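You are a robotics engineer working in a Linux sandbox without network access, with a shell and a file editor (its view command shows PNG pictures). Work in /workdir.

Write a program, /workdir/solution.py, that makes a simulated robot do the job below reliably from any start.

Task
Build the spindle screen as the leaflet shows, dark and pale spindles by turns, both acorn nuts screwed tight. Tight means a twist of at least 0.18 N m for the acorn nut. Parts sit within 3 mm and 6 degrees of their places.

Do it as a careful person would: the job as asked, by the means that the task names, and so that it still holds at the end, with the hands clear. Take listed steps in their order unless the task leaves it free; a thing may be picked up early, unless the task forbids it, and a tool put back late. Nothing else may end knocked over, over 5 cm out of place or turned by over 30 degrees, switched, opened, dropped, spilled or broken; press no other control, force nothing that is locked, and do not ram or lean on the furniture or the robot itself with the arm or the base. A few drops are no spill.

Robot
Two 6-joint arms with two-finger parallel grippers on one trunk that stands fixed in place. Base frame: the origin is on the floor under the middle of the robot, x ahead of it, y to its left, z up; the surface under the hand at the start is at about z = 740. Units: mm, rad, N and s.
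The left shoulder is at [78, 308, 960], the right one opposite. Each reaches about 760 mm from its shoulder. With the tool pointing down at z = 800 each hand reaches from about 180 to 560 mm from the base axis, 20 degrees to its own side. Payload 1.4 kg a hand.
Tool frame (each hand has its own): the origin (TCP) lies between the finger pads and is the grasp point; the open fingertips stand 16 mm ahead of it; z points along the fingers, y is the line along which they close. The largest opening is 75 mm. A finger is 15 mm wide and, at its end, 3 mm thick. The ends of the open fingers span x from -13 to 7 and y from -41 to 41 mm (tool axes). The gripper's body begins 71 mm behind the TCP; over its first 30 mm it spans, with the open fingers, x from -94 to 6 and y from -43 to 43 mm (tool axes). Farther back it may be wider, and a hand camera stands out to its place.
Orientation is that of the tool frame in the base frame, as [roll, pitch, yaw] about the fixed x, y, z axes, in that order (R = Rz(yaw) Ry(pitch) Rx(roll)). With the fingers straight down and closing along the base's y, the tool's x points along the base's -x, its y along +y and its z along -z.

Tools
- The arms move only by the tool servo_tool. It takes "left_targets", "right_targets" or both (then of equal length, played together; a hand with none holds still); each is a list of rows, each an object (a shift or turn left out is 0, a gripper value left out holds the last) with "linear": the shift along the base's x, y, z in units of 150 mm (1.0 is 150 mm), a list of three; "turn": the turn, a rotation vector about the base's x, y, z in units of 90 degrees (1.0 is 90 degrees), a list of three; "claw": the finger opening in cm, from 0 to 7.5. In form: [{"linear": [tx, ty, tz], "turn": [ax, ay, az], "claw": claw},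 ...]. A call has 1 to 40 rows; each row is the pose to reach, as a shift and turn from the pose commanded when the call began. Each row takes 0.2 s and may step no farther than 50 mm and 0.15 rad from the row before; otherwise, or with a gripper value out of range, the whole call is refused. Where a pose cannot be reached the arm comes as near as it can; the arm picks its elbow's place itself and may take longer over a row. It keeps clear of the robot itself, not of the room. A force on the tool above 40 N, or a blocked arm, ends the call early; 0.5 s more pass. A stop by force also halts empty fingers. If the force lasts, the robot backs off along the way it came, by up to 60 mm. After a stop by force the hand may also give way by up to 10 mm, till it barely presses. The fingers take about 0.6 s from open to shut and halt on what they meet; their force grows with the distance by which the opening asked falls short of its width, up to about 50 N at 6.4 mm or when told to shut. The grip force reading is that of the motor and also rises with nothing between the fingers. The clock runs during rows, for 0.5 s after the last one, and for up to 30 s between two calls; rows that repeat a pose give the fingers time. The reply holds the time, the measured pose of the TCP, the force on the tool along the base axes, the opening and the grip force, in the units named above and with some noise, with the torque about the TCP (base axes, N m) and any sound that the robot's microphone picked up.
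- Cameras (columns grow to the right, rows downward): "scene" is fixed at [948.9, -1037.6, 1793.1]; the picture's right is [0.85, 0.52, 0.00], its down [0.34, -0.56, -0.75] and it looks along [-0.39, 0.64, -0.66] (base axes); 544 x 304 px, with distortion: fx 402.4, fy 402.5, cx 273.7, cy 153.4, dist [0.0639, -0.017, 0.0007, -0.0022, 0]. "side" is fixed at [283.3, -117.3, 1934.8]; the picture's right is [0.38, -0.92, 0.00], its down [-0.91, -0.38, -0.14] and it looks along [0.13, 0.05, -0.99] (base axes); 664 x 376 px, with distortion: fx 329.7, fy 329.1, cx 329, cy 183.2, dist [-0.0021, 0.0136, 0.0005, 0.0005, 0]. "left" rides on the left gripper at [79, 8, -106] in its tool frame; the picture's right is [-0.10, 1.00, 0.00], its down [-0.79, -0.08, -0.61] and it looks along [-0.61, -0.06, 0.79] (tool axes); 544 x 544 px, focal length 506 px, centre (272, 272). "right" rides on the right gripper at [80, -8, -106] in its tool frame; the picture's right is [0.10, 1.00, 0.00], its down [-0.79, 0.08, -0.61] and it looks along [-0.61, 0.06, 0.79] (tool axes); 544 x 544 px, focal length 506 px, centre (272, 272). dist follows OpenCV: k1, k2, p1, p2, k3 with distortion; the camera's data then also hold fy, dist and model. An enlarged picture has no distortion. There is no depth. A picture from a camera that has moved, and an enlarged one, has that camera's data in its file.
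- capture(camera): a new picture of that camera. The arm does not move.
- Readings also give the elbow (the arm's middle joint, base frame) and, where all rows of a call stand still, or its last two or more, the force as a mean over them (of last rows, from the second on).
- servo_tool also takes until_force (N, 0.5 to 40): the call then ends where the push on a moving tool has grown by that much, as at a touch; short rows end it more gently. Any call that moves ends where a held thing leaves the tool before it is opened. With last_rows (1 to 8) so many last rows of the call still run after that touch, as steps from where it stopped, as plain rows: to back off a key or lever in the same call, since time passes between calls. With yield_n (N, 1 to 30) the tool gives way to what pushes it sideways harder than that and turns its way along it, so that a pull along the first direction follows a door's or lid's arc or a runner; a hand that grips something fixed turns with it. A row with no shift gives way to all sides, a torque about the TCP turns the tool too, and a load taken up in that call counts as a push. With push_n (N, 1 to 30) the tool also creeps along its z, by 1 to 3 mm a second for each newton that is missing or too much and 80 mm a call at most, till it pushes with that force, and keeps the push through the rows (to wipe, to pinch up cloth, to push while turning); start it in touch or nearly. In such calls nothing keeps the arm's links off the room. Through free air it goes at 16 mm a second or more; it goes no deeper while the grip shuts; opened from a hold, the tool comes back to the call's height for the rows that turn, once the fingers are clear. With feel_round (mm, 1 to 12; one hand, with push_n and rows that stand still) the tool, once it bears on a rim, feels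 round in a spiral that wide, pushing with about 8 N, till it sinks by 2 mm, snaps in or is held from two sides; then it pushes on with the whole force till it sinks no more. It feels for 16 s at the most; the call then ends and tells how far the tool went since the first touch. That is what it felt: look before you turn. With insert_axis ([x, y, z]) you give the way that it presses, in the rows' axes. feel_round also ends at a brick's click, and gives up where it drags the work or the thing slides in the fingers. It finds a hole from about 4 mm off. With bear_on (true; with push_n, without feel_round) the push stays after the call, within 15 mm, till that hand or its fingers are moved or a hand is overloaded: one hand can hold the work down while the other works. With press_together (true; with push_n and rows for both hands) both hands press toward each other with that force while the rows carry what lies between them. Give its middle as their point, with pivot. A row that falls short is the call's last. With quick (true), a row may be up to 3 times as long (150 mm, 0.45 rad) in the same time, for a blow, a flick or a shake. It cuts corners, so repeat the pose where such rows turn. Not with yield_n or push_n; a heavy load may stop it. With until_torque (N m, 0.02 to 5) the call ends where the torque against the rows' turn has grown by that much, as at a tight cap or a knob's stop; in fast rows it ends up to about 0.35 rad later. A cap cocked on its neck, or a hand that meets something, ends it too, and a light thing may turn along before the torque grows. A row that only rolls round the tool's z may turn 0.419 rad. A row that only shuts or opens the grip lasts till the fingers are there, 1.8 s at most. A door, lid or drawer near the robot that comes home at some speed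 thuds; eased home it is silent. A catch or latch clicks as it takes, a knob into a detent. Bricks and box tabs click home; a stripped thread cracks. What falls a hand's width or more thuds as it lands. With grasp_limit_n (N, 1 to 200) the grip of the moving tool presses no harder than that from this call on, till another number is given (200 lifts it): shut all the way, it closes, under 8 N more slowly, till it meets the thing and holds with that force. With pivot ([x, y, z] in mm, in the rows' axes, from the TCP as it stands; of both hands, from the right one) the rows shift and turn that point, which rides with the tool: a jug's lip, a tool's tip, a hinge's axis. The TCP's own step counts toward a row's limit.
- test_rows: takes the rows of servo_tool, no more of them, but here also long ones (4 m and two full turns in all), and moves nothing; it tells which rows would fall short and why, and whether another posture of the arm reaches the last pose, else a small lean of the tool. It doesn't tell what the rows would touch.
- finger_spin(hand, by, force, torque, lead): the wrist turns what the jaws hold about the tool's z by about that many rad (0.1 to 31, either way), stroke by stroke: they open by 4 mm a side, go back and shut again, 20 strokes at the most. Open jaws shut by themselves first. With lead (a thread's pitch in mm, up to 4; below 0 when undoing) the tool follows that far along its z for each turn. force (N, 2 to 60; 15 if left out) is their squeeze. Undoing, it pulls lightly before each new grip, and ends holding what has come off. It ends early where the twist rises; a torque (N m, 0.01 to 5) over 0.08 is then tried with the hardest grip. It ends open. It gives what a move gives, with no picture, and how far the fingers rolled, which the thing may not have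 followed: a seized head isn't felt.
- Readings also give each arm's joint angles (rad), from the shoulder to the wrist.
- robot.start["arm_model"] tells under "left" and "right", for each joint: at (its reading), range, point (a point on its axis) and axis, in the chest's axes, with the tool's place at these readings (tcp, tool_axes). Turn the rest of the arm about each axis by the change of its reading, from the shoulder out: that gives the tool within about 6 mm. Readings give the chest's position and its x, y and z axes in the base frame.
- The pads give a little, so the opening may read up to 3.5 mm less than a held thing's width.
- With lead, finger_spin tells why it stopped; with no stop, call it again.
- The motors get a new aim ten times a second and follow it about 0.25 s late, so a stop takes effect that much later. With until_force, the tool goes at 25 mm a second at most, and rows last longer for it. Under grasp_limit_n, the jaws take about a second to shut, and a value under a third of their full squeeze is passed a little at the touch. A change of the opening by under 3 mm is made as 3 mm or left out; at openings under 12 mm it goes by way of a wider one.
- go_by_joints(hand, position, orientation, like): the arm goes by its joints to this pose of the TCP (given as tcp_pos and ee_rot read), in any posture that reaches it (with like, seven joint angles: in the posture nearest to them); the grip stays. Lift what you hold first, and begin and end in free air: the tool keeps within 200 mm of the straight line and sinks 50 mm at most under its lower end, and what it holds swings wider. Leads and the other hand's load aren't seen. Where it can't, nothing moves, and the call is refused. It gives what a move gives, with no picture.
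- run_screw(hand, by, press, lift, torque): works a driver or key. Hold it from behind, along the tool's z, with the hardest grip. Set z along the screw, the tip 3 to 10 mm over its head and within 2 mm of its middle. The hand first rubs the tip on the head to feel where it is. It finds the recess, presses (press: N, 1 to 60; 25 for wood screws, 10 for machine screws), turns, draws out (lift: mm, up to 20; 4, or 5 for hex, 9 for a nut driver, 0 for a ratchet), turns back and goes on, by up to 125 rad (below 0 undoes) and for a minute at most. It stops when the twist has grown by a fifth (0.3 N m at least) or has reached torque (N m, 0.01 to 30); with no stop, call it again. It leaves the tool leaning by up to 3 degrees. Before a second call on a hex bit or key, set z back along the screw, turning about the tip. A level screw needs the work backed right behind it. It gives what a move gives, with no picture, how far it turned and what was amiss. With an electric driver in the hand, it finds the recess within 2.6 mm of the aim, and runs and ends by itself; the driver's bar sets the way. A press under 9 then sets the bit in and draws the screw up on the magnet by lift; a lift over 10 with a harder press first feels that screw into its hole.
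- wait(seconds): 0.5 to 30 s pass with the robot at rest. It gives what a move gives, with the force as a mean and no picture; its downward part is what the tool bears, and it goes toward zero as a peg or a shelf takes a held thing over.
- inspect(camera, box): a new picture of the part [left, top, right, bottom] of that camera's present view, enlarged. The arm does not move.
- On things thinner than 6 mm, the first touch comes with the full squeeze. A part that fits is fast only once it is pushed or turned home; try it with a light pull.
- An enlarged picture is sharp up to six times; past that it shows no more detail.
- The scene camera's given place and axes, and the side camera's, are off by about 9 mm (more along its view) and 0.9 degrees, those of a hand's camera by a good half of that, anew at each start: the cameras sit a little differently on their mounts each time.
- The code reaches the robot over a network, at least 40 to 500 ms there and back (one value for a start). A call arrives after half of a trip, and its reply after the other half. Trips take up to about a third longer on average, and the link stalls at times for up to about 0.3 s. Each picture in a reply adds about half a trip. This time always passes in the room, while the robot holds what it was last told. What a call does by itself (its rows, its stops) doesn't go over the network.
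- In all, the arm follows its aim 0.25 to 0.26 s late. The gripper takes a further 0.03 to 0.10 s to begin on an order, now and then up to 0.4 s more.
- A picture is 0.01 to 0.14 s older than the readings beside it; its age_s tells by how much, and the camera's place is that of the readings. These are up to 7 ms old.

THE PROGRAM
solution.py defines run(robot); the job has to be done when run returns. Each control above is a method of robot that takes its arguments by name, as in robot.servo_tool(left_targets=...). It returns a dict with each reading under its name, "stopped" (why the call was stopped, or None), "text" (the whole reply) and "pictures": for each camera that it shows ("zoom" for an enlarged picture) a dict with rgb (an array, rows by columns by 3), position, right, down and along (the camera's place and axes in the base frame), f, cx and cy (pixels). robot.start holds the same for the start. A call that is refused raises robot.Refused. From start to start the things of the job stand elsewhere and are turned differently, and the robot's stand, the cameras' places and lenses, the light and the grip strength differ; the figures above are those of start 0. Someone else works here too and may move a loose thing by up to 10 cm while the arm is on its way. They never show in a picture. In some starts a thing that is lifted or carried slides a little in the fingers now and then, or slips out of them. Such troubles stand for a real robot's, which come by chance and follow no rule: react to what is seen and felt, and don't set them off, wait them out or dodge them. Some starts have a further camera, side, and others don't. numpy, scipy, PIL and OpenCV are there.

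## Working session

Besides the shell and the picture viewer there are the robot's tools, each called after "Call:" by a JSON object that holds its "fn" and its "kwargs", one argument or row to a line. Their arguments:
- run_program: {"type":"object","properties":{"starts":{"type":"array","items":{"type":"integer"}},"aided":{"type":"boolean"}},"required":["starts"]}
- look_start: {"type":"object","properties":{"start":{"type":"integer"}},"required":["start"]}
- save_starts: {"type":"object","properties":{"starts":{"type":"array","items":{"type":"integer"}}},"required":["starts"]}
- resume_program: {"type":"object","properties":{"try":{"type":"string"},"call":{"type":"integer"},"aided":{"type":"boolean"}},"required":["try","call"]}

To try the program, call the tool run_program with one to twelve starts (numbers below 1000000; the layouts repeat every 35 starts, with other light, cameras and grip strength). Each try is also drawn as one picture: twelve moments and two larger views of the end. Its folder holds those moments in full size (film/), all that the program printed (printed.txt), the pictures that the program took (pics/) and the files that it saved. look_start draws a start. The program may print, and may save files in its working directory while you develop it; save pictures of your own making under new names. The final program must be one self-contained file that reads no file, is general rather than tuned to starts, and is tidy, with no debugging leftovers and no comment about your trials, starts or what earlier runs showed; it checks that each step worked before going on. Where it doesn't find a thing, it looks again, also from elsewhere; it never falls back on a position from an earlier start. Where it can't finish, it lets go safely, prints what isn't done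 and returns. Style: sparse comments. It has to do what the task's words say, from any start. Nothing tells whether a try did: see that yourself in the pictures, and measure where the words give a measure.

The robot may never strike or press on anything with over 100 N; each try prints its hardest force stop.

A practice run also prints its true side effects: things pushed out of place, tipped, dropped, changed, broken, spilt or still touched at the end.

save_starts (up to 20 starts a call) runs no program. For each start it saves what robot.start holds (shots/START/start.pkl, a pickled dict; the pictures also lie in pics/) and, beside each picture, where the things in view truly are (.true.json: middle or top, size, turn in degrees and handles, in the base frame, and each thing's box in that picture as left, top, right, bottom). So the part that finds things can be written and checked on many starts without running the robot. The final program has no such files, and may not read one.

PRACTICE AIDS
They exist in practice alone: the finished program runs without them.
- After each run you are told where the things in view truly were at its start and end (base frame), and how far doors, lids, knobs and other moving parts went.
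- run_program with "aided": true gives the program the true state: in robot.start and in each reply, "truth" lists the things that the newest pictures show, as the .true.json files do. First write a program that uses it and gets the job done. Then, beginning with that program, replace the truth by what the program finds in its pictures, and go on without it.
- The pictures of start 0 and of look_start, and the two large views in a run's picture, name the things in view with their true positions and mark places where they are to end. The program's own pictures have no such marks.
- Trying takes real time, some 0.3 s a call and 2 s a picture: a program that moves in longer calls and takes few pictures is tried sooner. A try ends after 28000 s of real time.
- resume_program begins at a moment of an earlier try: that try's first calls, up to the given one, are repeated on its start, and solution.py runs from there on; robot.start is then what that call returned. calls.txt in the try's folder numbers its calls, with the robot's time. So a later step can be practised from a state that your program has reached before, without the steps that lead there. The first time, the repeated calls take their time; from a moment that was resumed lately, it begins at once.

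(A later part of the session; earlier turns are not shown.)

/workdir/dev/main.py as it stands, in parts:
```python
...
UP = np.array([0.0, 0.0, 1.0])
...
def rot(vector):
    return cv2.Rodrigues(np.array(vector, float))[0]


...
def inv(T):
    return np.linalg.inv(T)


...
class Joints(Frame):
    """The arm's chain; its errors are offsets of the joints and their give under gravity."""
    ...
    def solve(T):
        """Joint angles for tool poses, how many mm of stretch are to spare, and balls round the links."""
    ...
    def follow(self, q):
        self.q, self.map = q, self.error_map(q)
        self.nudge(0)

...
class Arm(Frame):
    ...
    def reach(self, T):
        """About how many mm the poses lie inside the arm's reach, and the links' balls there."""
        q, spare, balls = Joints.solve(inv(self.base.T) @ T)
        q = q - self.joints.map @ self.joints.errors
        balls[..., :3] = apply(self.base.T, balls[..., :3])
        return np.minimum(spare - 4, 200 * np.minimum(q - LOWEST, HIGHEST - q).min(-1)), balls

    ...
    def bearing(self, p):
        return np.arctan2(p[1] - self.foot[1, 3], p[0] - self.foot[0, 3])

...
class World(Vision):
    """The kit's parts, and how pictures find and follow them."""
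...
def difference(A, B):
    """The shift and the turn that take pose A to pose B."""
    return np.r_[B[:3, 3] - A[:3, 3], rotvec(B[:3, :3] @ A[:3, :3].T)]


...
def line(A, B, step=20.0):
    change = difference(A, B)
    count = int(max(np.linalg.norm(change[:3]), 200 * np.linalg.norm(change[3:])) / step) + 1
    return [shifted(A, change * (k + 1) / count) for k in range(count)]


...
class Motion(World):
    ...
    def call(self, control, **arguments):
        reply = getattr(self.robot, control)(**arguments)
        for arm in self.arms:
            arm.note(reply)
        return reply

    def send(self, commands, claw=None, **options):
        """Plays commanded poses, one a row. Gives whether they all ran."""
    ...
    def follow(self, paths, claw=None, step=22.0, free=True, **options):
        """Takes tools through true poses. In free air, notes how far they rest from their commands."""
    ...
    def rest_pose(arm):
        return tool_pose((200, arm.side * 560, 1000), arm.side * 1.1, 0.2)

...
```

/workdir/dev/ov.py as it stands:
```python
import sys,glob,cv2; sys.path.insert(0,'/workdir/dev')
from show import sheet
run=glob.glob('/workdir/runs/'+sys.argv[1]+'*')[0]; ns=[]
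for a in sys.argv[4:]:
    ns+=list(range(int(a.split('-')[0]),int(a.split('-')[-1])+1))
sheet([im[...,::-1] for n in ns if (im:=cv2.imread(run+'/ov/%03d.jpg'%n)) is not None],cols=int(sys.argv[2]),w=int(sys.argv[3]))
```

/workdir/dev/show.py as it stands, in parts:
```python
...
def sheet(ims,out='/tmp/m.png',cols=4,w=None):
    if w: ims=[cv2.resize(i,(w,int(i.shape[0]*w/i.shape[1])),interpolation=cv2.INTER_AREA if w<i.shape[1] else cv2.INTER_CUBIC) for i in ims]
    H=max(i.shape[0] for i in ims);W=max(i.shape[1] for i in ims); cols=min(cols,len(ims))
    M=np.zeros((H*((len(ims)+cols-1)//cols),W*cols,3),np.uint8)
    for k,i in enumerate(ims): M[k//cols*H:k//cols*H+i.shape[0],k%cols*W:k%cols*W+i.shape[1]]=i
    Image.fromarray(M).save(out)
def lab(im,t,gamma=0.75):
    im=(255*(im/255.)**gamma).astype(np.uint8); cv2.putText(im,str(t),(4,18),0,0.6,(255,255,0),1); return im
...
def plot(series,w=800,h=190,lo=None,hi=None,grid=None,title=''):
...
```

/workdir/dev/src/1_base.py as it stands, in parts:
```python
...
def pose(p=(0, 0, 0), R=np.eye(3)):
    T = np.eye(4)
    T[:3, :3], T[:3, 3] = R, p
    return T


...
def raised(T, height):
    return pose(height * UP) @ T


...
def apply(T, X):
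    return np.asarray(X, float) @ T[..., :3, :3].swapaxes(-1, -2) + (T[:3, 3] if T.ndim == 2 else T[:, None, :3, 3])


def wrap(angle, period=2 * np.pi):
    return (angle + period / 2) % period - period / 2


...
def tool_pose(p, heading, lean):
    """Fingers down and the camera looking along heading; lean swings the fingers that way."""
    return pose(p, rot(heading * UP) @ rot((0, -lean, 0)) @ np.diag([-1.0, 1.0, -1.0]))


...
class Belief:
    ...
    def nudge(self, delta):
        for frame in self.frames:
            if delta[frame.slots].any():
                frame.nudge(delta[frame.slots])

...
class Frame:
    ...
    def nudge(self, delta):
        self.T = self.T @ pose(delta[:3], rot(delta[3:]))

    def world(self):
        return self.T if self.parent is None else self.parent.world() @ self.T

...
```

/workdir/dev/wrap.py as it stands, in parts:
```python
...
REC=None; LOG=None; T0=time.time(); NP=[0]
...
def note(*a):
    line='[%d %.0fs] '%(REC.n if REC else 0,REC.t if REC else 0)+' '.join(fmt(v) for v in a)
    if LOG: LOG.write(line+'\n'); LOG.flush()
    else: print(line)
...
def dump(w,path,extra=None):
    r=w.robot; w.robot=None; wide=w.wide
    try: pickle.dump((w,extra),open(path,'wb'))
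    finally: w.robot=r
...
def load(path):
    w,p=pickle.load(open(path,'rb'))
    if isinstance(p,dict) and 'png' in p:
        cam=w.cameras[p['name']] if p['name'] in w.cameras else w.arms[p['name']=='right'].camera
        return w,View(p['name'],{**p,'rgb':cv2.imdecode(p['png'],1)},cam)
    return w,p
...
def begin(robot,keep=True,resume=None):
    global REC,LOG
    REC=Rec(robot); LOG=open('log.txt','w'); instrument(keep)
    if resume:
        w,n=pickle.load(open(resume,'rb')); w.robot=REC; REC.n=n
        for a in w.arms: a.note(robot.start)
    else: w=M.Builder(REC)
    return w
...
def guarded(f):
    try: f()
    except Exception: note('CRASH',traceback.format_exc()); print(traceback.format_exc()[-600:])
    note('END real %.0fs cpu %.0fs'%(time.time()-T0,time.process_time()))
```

```bash
cd /workdir; cat > /tmp/t7.py <<'EOF'
import sys; sys.path.insert(0,'/workdir/dev')
from util import *
o=[r for r in pickle.load(open('runs/010_start12/out.pkl','rb')) if r[0]=='left']
C=np.degrees([r[2] for r in o]); Q=np.degrees([r[3] for r in o])
sheet([plot([C[:,j]-C[0,j],Q[:,j]-C[0,j]],w=780,h=280,grid=0.5,title='j%d'%(j+1)) for j in range(6)],cols=2)
EOF
python /tmp/t7.py
```

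```text
(no output)
```

View /tmp/m.png

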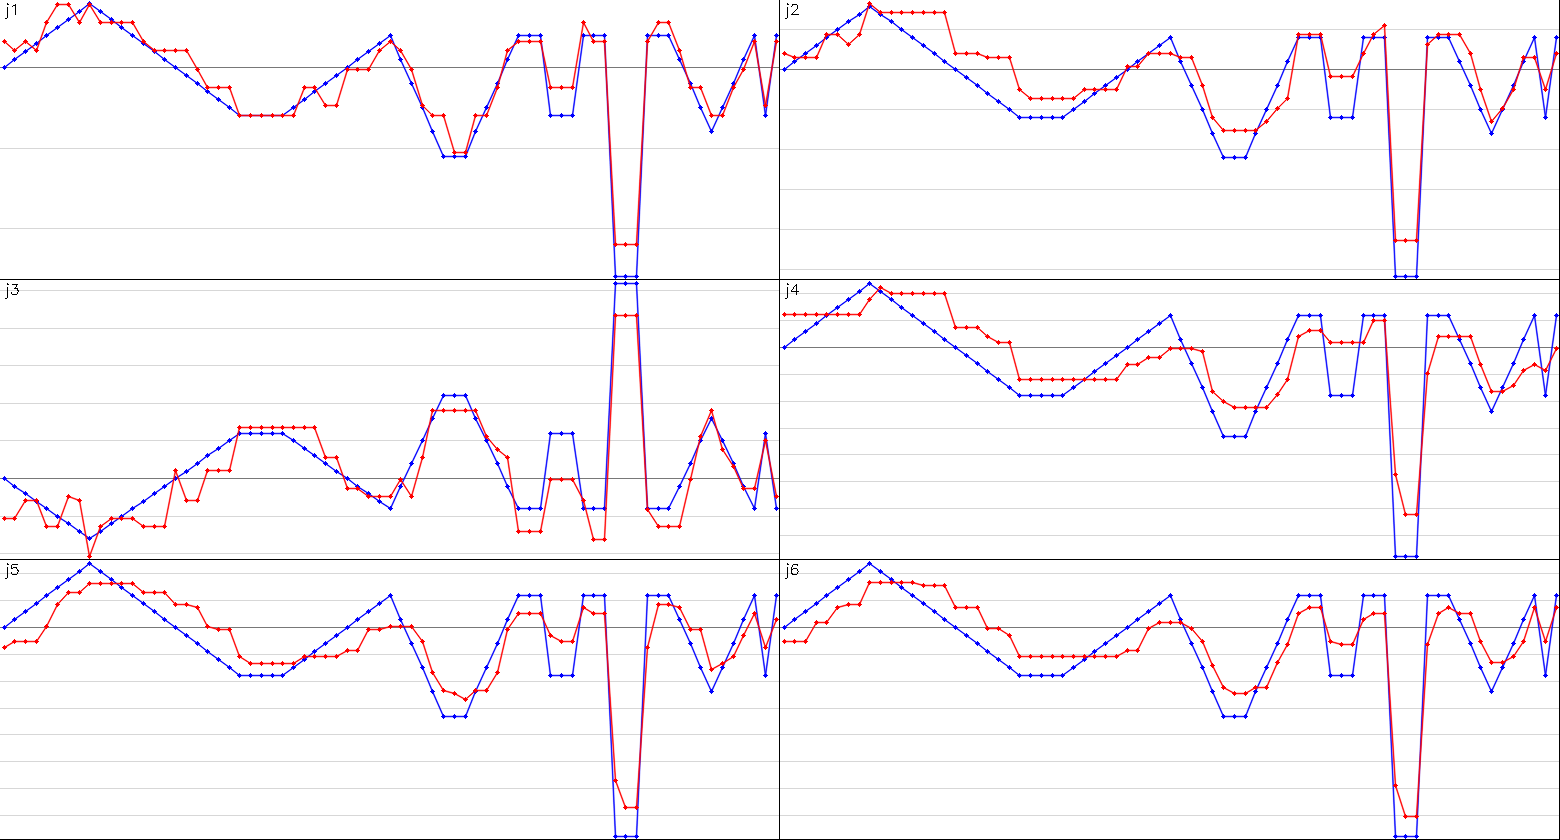

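```bash
cd /workdir; cat > solution.py <<'EOF'
import sys; sys.path.insert(0,'/workdir/dev')
from wrap import *
def run(robot):
    w=begin(robot); out=[]
    def job():
        w.follow({arm:[tool_pose((*arm.world()[:2,3],1015),0,0.35),w.rest_pose(arm)] for arm in w.arms},step=30)
        a=w.arms[0]; T=tool_pose((420,0,850),-0.7,0.35)
        w.follow({a:[raised(T,130),T]}); C=a.command
        def rec(tag): out.append((tag,a.command.copy(),a.reading.copy(),a.force.copy(),wrap_.REC.t))
        import wrap as wrap_
        for rep in range(14):
            for style in('plain','hold','slow','until','push','yield','tiny'):
                w.send({a:[raised(C,15)]*2}); w.send({a:[raised(C,10),raised(C,5),C,C]}); rec('pre')
                D=raised(C,-5)
                if style=='plain': w.send({a:[D]})
                if style=='hold': w.send({a:[D]*5})
                if style=='slow': w.send({a:line(C,D,0.6)+[D]})
                if style=='until': w.send({a:[D,D]},until_force=8)
                if style=='yield': w.send({a:[D,D]},yield_n=8)
                if style=='tiny': w.send({a:[raised(C,-0.02)]*2})
                if style=='push':
                    if rep<7:
                        r=w.call('servo_tool',left_targets=[{}],push_n=2,insert_axis=[0,0,-1])
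                        if rep==0: note(r['text'])
                        dz=a.reading[2,3]-out[-1][2][2,3]; rec(style)
                        w.call('servo_tool',left_targets=[{'linear':[0,0,-dz/150*k/3]} for k in(1,2,3,3)])
                    continue
                rec(style)
        pickle.dump(out,open('out.pkl','wb'))
    guarded(job)
EOF
```

```text
(no output)
```

Call:
{"fn": "run_program", "kwargs": {
  "starts": [33]
}}

```text
start 33: the program ran to its end; ended at 430 s after 297 calls; force stops 0; side effects: none; picture: runs/013_start33/film.png
truly, at the start (base frame, mm): screen plinth middle [627.0, -6.0, 843.0], turned -90.0 degrees; bobbin spindle middle [442.0, -209.0, 789.0], turned -97.0 degrees; ball spindle middle [492.0, 353.0, 789.0], turned -58.0 degrees; bobbin spindle middle [436.0, -259.0, 789.0], turned -97.0 degrees; ball spindle middle [466.0, 396.0, 789.0], turned -58.0 degrees; ball spindle middle [518.0, 311.0, 789.0], turned -58.0 degrees; bobbin spindle middle [429.0, -308.0, 789.0], turned -97.0 degrees; ball spindle middle [544.0, 268.0, 789.0], turned -58.0 degrees; bobbin spindle middle [423.0, -358.0, 789.0], turned -97.0 degrees; ball spindle middle [525.0, 404.0, 789.0], turned -58.0 degrees; ball spindle middle [552.0, 361.0, 789.0], turned -58.0 degrees; bobbin spindle middle [487.0, -291.0, 789.0], turned -97.0 degrees; ball spindle middle [578.0, 319.0, 789.0], turned -58.0 degrees; bobbin spindle middle [481.0, -340.0, 789.0], turned -97.0 degrees; pierced rail middle [465.0, 35.0, 751.0], turned -77.0 degrees; inlaid rail middle [354.0, 56.0, 751.0], turned -86.0 degrees
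truly, at the end (base frame, mm): screen plinth middle [627.0, -6.0, 843.0], turned -90.0 degrees; bobbin spindle middle [442.0, -209.0, 789.0], turned -97.0 degrees; ball spindle middle [492.0, 353.0, 789.0], turned -58.0 degrees; bobbin spindle middle [436.0, -259.0, 789.0], turned -97.0 degrees; ball spindle middle [466.0, 396.0, 789.0], turned -58.0 degrees; ball spindle middle [518.0, 311.0, 789.0], turned -58.0 degrees; bobbin spindle middle [429.0, -308.0, 789.0], turned -97.0 degrees; ball spindle middle [544.0, 268.0, 789.0], turned -58.0 degrees; bobbin spindle middle [423.0, -358.0, 789.0], turned -97.0 degrees; ball spindle middle [525.0, 404.0, 789.0], turned -58.0 degrees; ball spindle middle [552.0, 361.0, 789.0], turned -58.0 degrees; bobbin spindle middle [487.0, -291.0, 789.0], turned -97.0 degrees; ball spindle middle [578.0, 319.0, 789.0], turned -58.0 degrees; bobbin spindle middle [481.0, -340.0, 789.0], turned -97.0 degrees; pierced rail middle [465.0, 35.0, 751.0], turned -77.0 degrees; inlaid rail middle [354.0, 56.0, 751.0], turned -86.0 degrees
```

```bash
cd /workdir; grep -v '^left_\|^right_\|^chest' runs/013_start33/log.txt | cut -c1-300 | head; cat > /tmp/t8.py <<'EOF'
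import sys; sys.path.insert(0,'/workdir/dev')
from util import *
o=pickle.load(open('runs/013_start33/out.pkl','rb'))
foot=pose((60,300,o[0][1][2,3]*0+960))
st=pickle.load(open('shots/33/start.pkl','rb')); w=World(st); a=w.arms[0]
Rr=rot(a.bearing((420,0))*UP)
def f(T): return np.r_[Rr.T@apply(T,(0,0,0)),Rr.T@(T[:3,3]-60*T[:3,:3]@o[0][1][:3,:3].T@UP)]
q=lambda T:np.degrees(Joints.solve(inv(a.foot)@T)[0])
for tag in('pre','plain','hold','slow','until','yield','tiny','push'):
    k=[i for i,r in enumerate(o) if r[0]==tag]
    E=np.array([f(o[i][2])-f(o[i][1]) for i in k]); D=np.array([f(o[i][2])-f(o[i-1][2]) for i in k]); Q=np.array([q(o[i][2])-q(o[i][1]) for i in k])
    print(tag,'off',E.mean(0)[:3],'sd',E.std(0),'| step',D.mean(0)[:3],D.std(0)[:3],'dt %.1f'%np.mean([o[i][4]-o[i-1][4] for i in k]),'q',Q.mean(0),Q.std(0))
k=[i for i,r in enumerate(o) if r[0]=='pre']; Q=np.array([q(o[i][2])-q(o[i][1]) for i in k]); print(np.corrcoef(Q.T))
E=np.array([f(o[i][2])-f(o[i][1]) for i in k]); print('autocorr',[np.corrcoef(E[1:,j],E[:-1,j])[0,1].round(2) for j in range(3)])
for i,r in enumerate(o):
    if r[0]=='push': print(f(r[2])-f(o[i-1][2]))
EOF
python /tmp/t8.py
```

```text
[18 35s] time: 34.8
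left joints allow a turn about the tool's z of: [2.094, -2.094]
[297 430s] END real 227s cpu 2s
pre off [-1.86  0.28  2.36] sd [0.58 0.67 0.61 0.54 0.68 0.61] | step [ 0.05 -0.05  3.64] [0.53 0.4  2.17] dt -1.4 q [-0.05 -0.27 -0.17  0.78 -0.29 -0.25] [0.07 0.21 0.31 0.22 0.06 0.07]
plain off [-2.46  0.45  2.31] sd [0.68 0.75 0.64 0.66 0.76 0.64] | step [-0.69  0.21 -4.99] [0.45 0.31 0.31] dt 1.0 q [-0.02 -0.31 -0.11  0.87 -0.29 -0.26] [0.09 0.2  0.34 0.26 0.06 0.08]
hold off [-1.71  0.23  2.37] sd [0.53 0.55 0.55 0.52 0.57 0.55] | step [ 0.2  -0.03 -5.1 ] [0.49 0.28 0.46] dt 1.8 q [-0.05 -0.29 -0.13  0.71 -0.29 -0.25] [0.06 0.18 0.3  0.25 0.06 0.06]
slow off [-1.71  0.43  2.37] sd [0.41 0.71 0.59 0.41 0.72 0.59] | step [ 0.17  0.22 -4.85] [0.58 0.58 0.52] dt 2.8 q [-0.03 -0.27 -0.16  0.74 -0.31 -0.27] [0.08 0.19 0.24 0.2  0.05 0.06]
until off [-1.92  0.29  2.46] sd [0.47 0.59 0.67 0.48 0.61 0.67] | step [-0.14 -0.   -5.01] [0.34 0.38 0.5 ] dt 1.2 q [-0.04 -0.3  -0.14  0.77 -0.28 -0.24] [0.06 0.18 0.25 0.21 0.07 0.09]
yield off [-1.86  0.28  2.46] sd [0.69 0.53 0.45 0.67 0.55 0.45] | step [ 0.02 -0.09 -4.94] [0.53 0.26 0.34] dt 1.2 q [-0.04 -0.28 -0.19  0.81 -0.29 -0.25] [0.05 0.23 0.35 0.25 0.06 0.07]
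tiny off [-1.81  0.27  2.18] sd [0.62 0.59 0.73 0.56 0.61 0.73] | step [ 0.1  -0.01 -0.11] [0.07 0.03 0.05] dt 1.2 q [-0.04 -0.25 -0.16  0.75 -0.28 -0.24] [0.06 0.24 0.35 0.23 0.05 0.05]
push off [-1.53  0.88  1.02] sd [0.36 0.47 0.68 0.37 0.49 0.68] | step [-0.04  0.08 -0.93] [0.17 0.52 0.42] dt 1.0 q [ 0.02 -0.02 -0.29  0.75 -0.31 -0.28] [0.05 0.09 0.17 0.13 0.06 0.07]
[[ 1.    0.79 -0.69  0.52 -0.56 -0.6 ]
 [ 0.79  1.   -0.92  0.72 -0.64 -0.68]
 [-0.69 -0.92  1.   -0.91  0.62  0.63]
 [ 0.52  0.72 -0.91  1.   -0.46 -0.47]
 [-0.56 -0.64  0.62 -0.46  1.    0.88]
 [-0.6  -0.68  0.63 -0.47  0.88  1.  ]]
autocorr [np.float64(0.64), np.float64(0.81), np.float64(0.67)]
[ 0.08  0.06 -1.2  -0.04  0.06 -1.2 ]
[ 0.06 -0.08 -0.1   0.06 -0.08 -0.1 ]
[-0.12 -0.49 -0.6  -0.11 -0.49 -0.6 ]
[-0.35  0.88 -0.9  -0.35  0.88 -0.9 ]
[ 0.22 -0.73 -1.4   0.1  -0.79 -1.4 ]
[-0.18  0.37 -1.3  -0.24  0.37 -1.3 ]
[-0.03  0.5  -1.   -0.03  0.5  -1.  ]
```

```bash
cd /workdir; cat > solution.py <<'EOF'
import sys; sys.path.insert(0,'/workdir/dev')
from wrap import *
def run(robot):
    w=begin(robot); out=[]; rng=np.random.default_rng(int(robot.start['left_tcp_pos'][1]*10))
    def job():
        w.follow({arm:[tool_pose((*arm.world()[:2,3],1015),0,0.35),w.rest_pose(arm)] for arm in w.arms},step=30)
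        a=w.arms[0]; w.follow({a:[tool_pose((420,0,980),-0.7,0.5)]})
        for rep in range(10):
            while 1:
                p=np.array([420,rng.uniform(-126,126),rng.choice([830,900])]); T=tool_pose(p,a.bearing(p)+rng.uniform(-.7,.7),rng.uniform(0,.8))
                if a.reach(raised(T,30)[None])[0][0]>20: break
            tip=apply(inv(T),p-55*UP)
            for tag,hs,gain in(('A',[16,10,5,0],1),('B',[16,10,5,0],.6),('C',[12,5,0],.8),('D',[14,9,6,3,0],.7),('E',[4,16,4,0],.8)):
                w.follow({a:[pose(rng.normal(0,10,3))@raised(T,45),raised(T,24)]}); es=[]; h0=24
                for h in hs:
                    e=apply(a.world(),tip)-(p-55*UP); 
                    g=0 if (h0==16 and tag=='E') else gain
                    w.nudge(a,np.r_[-g*e[:2],h-e[2] if h<h0 else h-h0],20); h0=h
                    es.append(apply(a.world(),tip)-(p-55*UP)-h*UP)
                out.append((tag,np.array(es),np.degrees(difference(a.world(),T)[3:])))
        pickle.dump(out,open('out.pkl','wb'))
    guarded(job)
EOF
```

```text
(no output)
```

Call:
{"fn": "run_program", "kwargs": {
  "starts": [33,68,103]
}}

```text
start 33: the program ran to its end; ended at 350 s after 253 calls; force stops 0; side effects: none; picture: runs/014_start33/film.png
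truly, at the start (base frame, mm): screen plinth middle [627.0, -6.0, 843.0], turned -90.0 degrees; bobbin spindle middle [442.0, -209.0, 789.0], turned -97.0 degrees; ball spindle middle [492.0, 353.0, 789.0], turned -58.0 degrees; bobbin spindle middle [436.0, -259.0, 789.0], turned -97.0 degrees; ball spindle middle [466.0, 396.0, 789.0], turned -58.0 degrees; ball spindle middle [518.0, 311.0, 789.0], turned -58.0 degrees; bobbin spindle middle [429.0, -308.0, 789.0], turned -97.0 degrees; ball spindle middle [544.0, 268.0, 789.0], turned -58.0 degrees; bobbin spindle middle [423.0, -358.0, 789.0], turned -97.0 degrees; ball spindle middle [525.0, 404.0, 789.0], turned -58.0 degrees; ball spindle middle [552.0, 361.0, 789.0], turned -58.0 degrees; bobbin spindle middle [487.0, -291.0, 789.0], turned -97.0 degrees; ball spindle middle [578.0, 319.0, 789.0], turned -58.0 degrees; bobbin spindle middle [481.0, -340.0, 789.0], turned -97.0 degrees; pierced rail middle [465.0, 35.0, 751.0], turned -77.0 degrees; inlaid rail middle [354.0, 56.0, 751.0], turned -86.0 degrees
truly, at the end (base frame, mm): screen plinth middle [627.0, -6.0, 843.0], turned -90.0 degrees; bobbin spindle middle [442.0, -209.0, 789.0], turned -97.0 degrees; ball spindle middle [492.0, 353.0, 789.0], turned -58.0 degrees; bobbin spindle middle [436.0, -259.0, 789.0], turned -97.0 degrees; ball spindle middle [466.0, 396.0, 789.0], turned -58.0 degrees; ball spindle middle [518.0, 311.0, 789.0], turned -58.0 degrees; bobbin spindle middle [429.0, -308.0, 789.0], turned -97.0 degrees; ball spindle middle [544.0, 268.0, 789.0], turned -58.0 degrees; bobbin spindle middle [423.0, -358.0, 789.0], turned -97.0 degrees; ball spindle middle [525.0, 404.0, 789.0], turned -58.0 degrees; ball spindle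 middle [552.0, 361.0, 789.0], turned -58.0 degrees; bobbin spindle middle [487.0, -291.0, 789.0], turned -97.0 degrees; ball spindle middle [578.0, 319.0, 789.0], turned -58.0 degrees; bobbin spindle middle [481.0, -340.0, 789.0], turned -97.0 degrees; pierced rail middle [465.0, 35.0, 751.0], turned -77.0 degrees; inlaid rail middle [354.0, 56.0, 751.0], turned -86.0 degrees

start 68: the program ran to its end; ended at 298 s after 253 calls; force stops 0; side effects: none; picture: runs/014_start68/film.png
truly, at the start (base frame, mm): screen plinth middle [627.0, -6.0, 843.0], turned -90.0 degrees; bobbin spindle middle [442.0, -209.0, 789.0], turned -97.0 degrees; ball spindle middle [492.0, 353.0, 789.0], turned -58.0 degrees; bobbin spindle middle [436.0, -259.0, 789.0], turned -97.0 degrees; ball spindle middle [466.0, 396.0, 789.0], turned -58.0 degrees; ball spindle middle [518.0, 311.0, 789.0], turned -58.0 degrees; bobbin spindle middle [429.0, -309.0, 789.0], turned -97.0 degrees; ball spindle middle [544.0, 268.0, 789.0], turned -58.0 degrees; bobbin spindle middle [423.0, -358.0, 789.0], turned -97.0 degrees; ball spindle middle [526.0, 403.0, 789.0], turned -58.0 degrees; ball spindle middle [552.0, 361.0, 789.0], turned -58.0 degrees; bobbin spindle middle [487.0, -291.0, 789.0], turned -97.0 degrees; ball spindle middle [578.0, 318.0, 789.0], turned -58.0 degrees; bobbin spindle middle [481.0, -340.0, 789.0], turned -97.0 degrees; pierced rail middle [465.0, 35.0, 751.0], turned -77.0 degrees; inlaid rail middle [354.0, 56.0, 751.0], turned -86.0 degrees
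truly, at the end (base frame, mm): screen plinth middle [627.0, -6.0, 843.0], turned -90.0 degrees; bobbin spindle middle [442.0, -209.0, 789.0], turned -97.0 degrees; ball spindle middle [492.0, 353.0, 789.0], turned -58.0 degrees; bobbin spindle middle [436.0, -259.0, 789.0], turned -97.0 degrees; ball spindle middle [466.0, 396.0, 789.0], turned -58.0 degrees; ball spindle middle [518.0, 311.0, 789.0], turned -58.0 degrees; bobbin spindle middle [429.0, -309.0, 789.0], turned -97.0 degrees; ball spindle middle [544.0, 268.0, 789.0], turned -58.0 degrees; bobbin spindle middle [423.0, -358.0, 789.0], turned -97.0 degrees; ball spindle middle [526.0, 403.0, 789.0], turned -58.0 degrees; ball spindle middle [552.0, 361.0, 789.0], turned -58.0 degrees; bobbin spindle middle [487.0, -291.0, 789.0], turned -97.0 degrees; ball spindle middle [578.0, 318.0, 789.0], turned -58.0 degrees; bobbin spindle middle [481.0, -340.0, 789.0], turned -97.0 degrees; pierced rail middle [465.0, 35.0, 751.0], turned -77.0 degrees; inlaid rail middle [354.0, 56.0, 751.0], turned -86.0 degrees

start 103: the program ran to its end; ended at 357 s after 253 calls; force stops 0; side effects: none; picture: runs/014_start103/film.png
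truly, at the start (base frame, mm): screen plinth middle [627.0, -6.0, 843.0], turned -90.0 degrees; bobbin spindle middle [442.0, -209.0, 789.0], turned -97.0 degrees; ball spindle middle [492.0, 353.0, 789.0], turned -58.0 degrees; bobbin spindle middle [436.0, -259.0, 789.0], turned -97.0 degrees; ball spindle middle [466.0, 396.0, 789.0], turned -58.0 degrees; ball spindle middle [518.0, 311.0, 789.0], turned -58.0 degrees; bobbin spindle middle [429.0, -308.0, 789.0], turned -97.0 degrees; ball spindle middle [544.0, 268.0, 789.0], turned -58.0 degrees; bobbin spindle middle [423.0, -358.0, 789.0], turned -97.0 degrees; ball spindle middle [525.0, 404.0, 789.0], turned -58.0 degrees; ball spindle middle [552.0, 361.0, 789.0], turned -58.0 degrees; bobbin spindle middle [487.0, -291.0, 789.0], turned -97.0 degrees; ball spindle middle [578.0, 319.0, 789.0], turned -58.0 degrees; bobbin spindle middle [481.0, -340.0, 789.0], turned -97.0 degrees; pierced rail middle [465.0, 35.0, 751.0], turned -77.0 degrees; inlaid rail middle [354.0, 56.0, 751.0], turned -86.0 degrees
truly, at the end (base frame, mm): screen plinth middle [627.0, -6.0, 843.0], turned -90.0 degrees; bobbin spindle middle [442.0, -209.0, 789.0], turned -97.0 degrees; ball spindle middle [492.0, 353.0, 789.0], turned -58.0 degrees; bobbin spindle middle [436.0, -259.0, 789.0], turned -97.0 degrees; ball spindle middle [466.0, 396.0, 789.0], turned -58.0 degrees; ball spindle middle [518.0, 311.0, 789.0], turned -58.0 degrees; bobbin spindle middle [429.0, -308.0, 789.0], turned -97.0 degrees; ball spindle middle [544.0, 268.0, 789.0], turned -58.0 degrees; bobbin spindle middle [423.0, -358.0, 789.0], turned -97.0 degrees; ball spindle middle [525.0, 404.0, 789.0], turned -58.0 degrees; ball spindle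 middle [552.0, 361.0, 789.0], turned -58.0 degrees; bobbin spindle middle [487.0, -291.0, 789.0], turned -97.0 degrees; ball spindle middle [578.0, 319.0, 789.0], turned -58.0 degrees; bobbin spindle middle [481.0, -340.0, 789.0], turned -97.0 degrees; pierced rail middle [465.0, 35.0, 751.0], turned -77.0 degrees; inlaid rail middle [354.0, 56.0, 751.0], turned -86.0 degrees
```

```bash
cd /workdir; cat > /tmp/t8.py <<'EOF'
import sys; sys.path.insert(0,'/workdir/dev')
from util import *
o=[r for f in glob.glob('runs/014*/out.pkl') for r in pickle.load(open(f,'rb'))]
for tag in sorted({r[0] for r in o}):
    E=np.array([r[1] for r in o if r[0]==tag]); L=np.linalg.norm(E[:,:,:2],axis=2); A=np.array([np.linalg.norm(r[2]) for r in o if r[0]==tag])
    ok=L[:,-2]<1
    print(tag,len(E),'rms',np.sqrt((L**2).mean(0)),'max',L.max(0),'z sd',E[:,:,2].std(0),'| gated',ok.mean().round(2),np.sqrt((L[ok,-1]**2).mean()).round(2),L[ok,-1].max().round(2),'ang',A.mean().round(2),A.max().round(2))
EOF
python /tmp/t8.py; tail -qn1 runs/014*/log.txt
```

```text
A 30 rms [2.44 1.74 1.69 1.64] max [7.   5.94 6.02 6.76] z sd [2.05 1.63 1.7  1.53] | gated 0.63 0.83 2.02 ang 0.84 1.71
B 30 rms [1.5  0.93 0.76 0.75] max [4.24 1.66 1.75 1.33] z sd [2.   1.17 0.92 1.06] | gated 0.83 0.8 1.33 ang 0.5 0.97
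C 30 rms [2.5  0.96 0.92] max [5.45 2.   2.41] z sd [1.83 1.53 0.88] | gated 0.67 0.87 1.62 ang 0.55 1.2
D 30 rms [2.56 1.09 0.93 0.8  0.83] max [5.45 3.08 2.1  1.47 1.78] z sd [2.17 1.31 0.8  0.85 0.67] | gated 0.77 0.81 1.67 ang 0.57 0.99
E 30 rms [2.39 3.81 1.13 0.68] max [5.1  6.32 2.26 1.26] z sd [2.2  2.78 1.86 0.93] | gated 0.63 0.59 1.14 ang 0.63 1.24
[253 357s] END real 192s cpu 2s
[253 350s] END real 189s cpu 2s
[253 298s] END real 165s cpu 2s
```

```bash
cd /workdir
python dev/ov.py 012_start6 3 520 18 19 21
```

```text
(no output)
```

View /tmp/m.png

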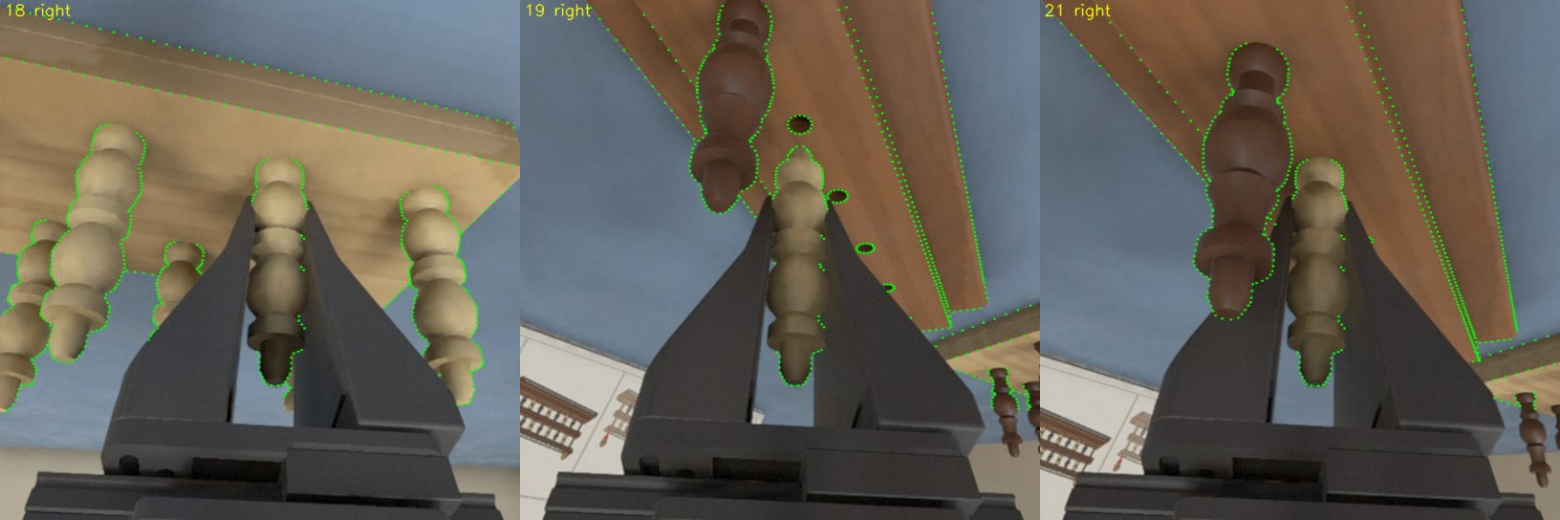

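```bash
cd /workdir; cat > solution.py <<'EOF'
import sys; sys.path.insert(0,'/workdir/dev')
from wrap import *
def run(robot):
    w=begin(robot); out=[]; rng=np.random.default_rng(int(robot.start['left_tcp_pos'][1]*10))
    def job():
        w.follow({arm:[tool_pose((*arm.world()[:2,3],1015),0,0.35),w.rest_pose(arm)] for arm in w.arms},step=30)
        a=w.arms[0]; w.follow({a:[tool_pose((400,250,980),-0.3,0.5)]})
        while len(out)<90:
            p=np.array([420,rng.uniform(-150,600),rng.choice([760,760,800,850,900,960])]); T=tool_pose(p,rng.uniform(-1.9,1.9),rng.uniform(-.3,1))
            P=np.array([pose((-8*k,0,0))@T for k in range(39)]); ok=a.reach(P)[0]>8
            if not ok[3:16].all(): continue
            P=P[3:3+(np.r_[ok[3:],False]).argmin()]
            ch=[difference(a.command,T) for T in P]
            try: r=robot.test_rows(left_targets=[{'linear':list(c[:3]/150),'turn':list(c[3:]/(np.pi/2))} for c in ch])
            except robot.Refused as e: note('refused',e); out.append(None); continue
            out.append((P,r['text']))
        pickle.dump(out,open('out.pkl','wb'))
    guarded(job)
EOF
python - <<'EOF'
import sys; sys.path.insert(0,'/workdir/dev')
from util import *
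ims=[]
for s in (1,6,11,17,19,26,15,16): 
    im=pickle.load(open('/workdir/shots/%d/start.pkl'%s,'rb'))['pictures']['scene']['rgb']; ims.append(lab(im,s))
sheet(ims,cols=4,w=400)
EOF
```

```text
(no output)
```

Call:
{"fn": "run_program", "kwargs": {
  "starts": [11,26]
}}

```text
start 11: the program ran to its end; ended at 15 s after 92 calls; force stops 0; side effects: none; picture: runs/015_start11/film.png
truly, at the start (base frame, mm): screen plinth middle [509.0, -23.0, 843.0], turned -92.0 degrees; bobbin spindle middle [488.0, -289.0, 789.0], turned -102.0 degrees; ball spindle middle [387.0, 366.0, 789.0], turned -106.0 degrees; bobbin spindle middle [477.0, -338.0, 789.0], turned -102.0 degrees; ball spindle middle [402.0, 413.0, 789.0], turned -106.0 degrees; ball spindle middle [373.0, 318.0, 789.0], turned -106.0 degrees; bobbin spindle middle [466.0, -387.0, 789.0], turned -102.0 degrees; ball spindle middle [359.0, 270.0, 789.0], turned -106.0 degrees; bobbin spindle middle [456.0, -436.0, 789.0], turned -102.0 degrees; ball spindle middle [447.0, 374.0, 789.0], turned -106.0 degrees; ball spindle middle [433.0, 326.0, 789.0], turned -106.0 degrees; bobbin spindle middle [526.0, -374.0, 789.0], turned -102.0 degrees; ball spindle middle [419.0, 278.0, 789.0], turned -106.0 degrees; bobbin spindle middle [515.0, -423.0, 789.0], turned -102.0 degrees; pierced rail middle [279.0, -60.0, 751.0], turned -78.0 degrees; inlaid rail middle [180.0, -16.0, 751.0], turned 93.0 degrees
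truly, at the end (base frame, mm): screen plinth middle [509.0, -23.0, 843.0], turned -92.0 degrees; bobbin spindle middle [488.0, -289.0, 789.0], turned -102.0 degrees; ball spindle middle [387.0, 366.0, 789.0], turned -106.0 degrees; bobbin spindle middle [477.0, -338.0, 789.0], turned -102.0 degrees; ball spindle middle [402.0, 413.0, 789.0], turned -106.0 degrees; ball spindle middle [373.0, 318.0, 789.0], turned -106.0 degrees; bobbin spindle middle [466.0, -387.0, 789.0], turned -102.0 degrees; ball spindle middle [359.0, 270.0, 789.0], turned -106.0 degrees; bobbin spindle middle [456.0, -436.0, 789.0], turned -102.0 degrees; ball spindle middle [447.0, 374.0, 789.0], turned -106.0 degrees; ball spindle middle [433.0, 326.0, 789.0], turned -106.0 degrees; bobbin spindle middle [526.0, -374.0, 789.0], turned -102.0 degrees; ball spindle middle [419.0, 278.0, 789.0], turned -106.0 degrees; bobbin spindle middle [515.0, -423.0, 789.0], turned -102.0 degrees; pierced rail middle [279.0, -60.0, 751.0], turned -78.0 degrees; inlaid rail middle [180.0, -16.0, 751.0], turned 93.0 degrees

start 26: the program ran to its end; ended at 23 s after 92 calls; force stops 0; side effects: none; picture: runs/015_start26/film.png
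truly, at the start (base frame, mm): screen plinth middle [418.0, 65.0, 843.0], turned -82.0 degrees; bobbin spindle middle [316.0, -241.0, 789.0], turned -77.0 degrees; ball spindle middle [411.0, 422.0, 789.0], turned -81.0 degrees; bobbin spindle middle [327.0, -290.0, 789.0], turned -77.0 degrees; ball spindle middle [403.0, 471.0, 789.0], turned -81.0 degrees; ball spindle middle [419.0, 372.0, 789.0], turned -81.0 degrees; bobbin spindle middle [339.0, -338.0, 789.0], turned -77.0 degrees; ball spindle middle [427.0, 323.0, 789.0], turned -81.0 degrees; bobbin spindle middle [350.0, -387.0, 789.0], turned -77.0 degrees; ball spindle middle [461.0, 455.0, 789.0], turned -81.0 degrees; ball spindle middle [469.0, 406.0, 789.0], turned -81.0 degrees; bobbin spindle middle [387.0, -302.0, 789.0], turned -77.0 degrees; ball spindle middle [477.0, 356.0, 789.0], turned -81.0 degrees; bobbin spindle middle [398.0, -350.0, 789.0], turned -77.0 degrees; pierced rail middle [270.0, 119.0, 751.0], turned -92.0 degrees; inlaid rail middle [185.0, 19.0, 751.0], turned -88.0 degrees
truly, at the end (base frame, mm): screen plinth middle [418.0, 65.0, 843.0], turned -82.0 degrees; bobbin spindle middle [316.0, -241.0, 789.0], turned -77.0 degrees; ball spindle middle [411.0, 422.0, 789.0], turned -81.0 degrees; bobbin spindle middle [327.0, -290.0, 789.0], turned -77.0 degrees; ball spindle middle [403.0, 471.0, 789.0], turned -81.0 degrees; ball spindle middle [419.0, 372.0, 789.0], turned -81.0 degrees; bobbin spindle middle [339.0, -338.0, 789.0], turned -77.0 degrees; ball spindle middle [427.0, 323.0, 789.0], turned -81.0 degrees; bobbin spindle middle [350.0, -387.0, 789.0], turned -77.0 degrees; ball spindle middle [461.0, 455.0, 789.0], turned -81.0 degrees; ball spindle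 middle [469.0, 406.0, 789.0], turned -81.0 degrees; bobbin spindle middle [387.0, -302.0, 789.0], turned -77.0 degrees; ball spindle middle [477.0, 356.0, 789.0], turned -81.0 degrees; bobbin spindle middle [398.0, -350.0, 789.0], turned -77.0 degrees; pierced rail middle [270.0, 119.0, 751.0], turned -92.0 degrees; inlaid rail middle [185.0, 19.0, 751.0], turned -88.0 degrees
```

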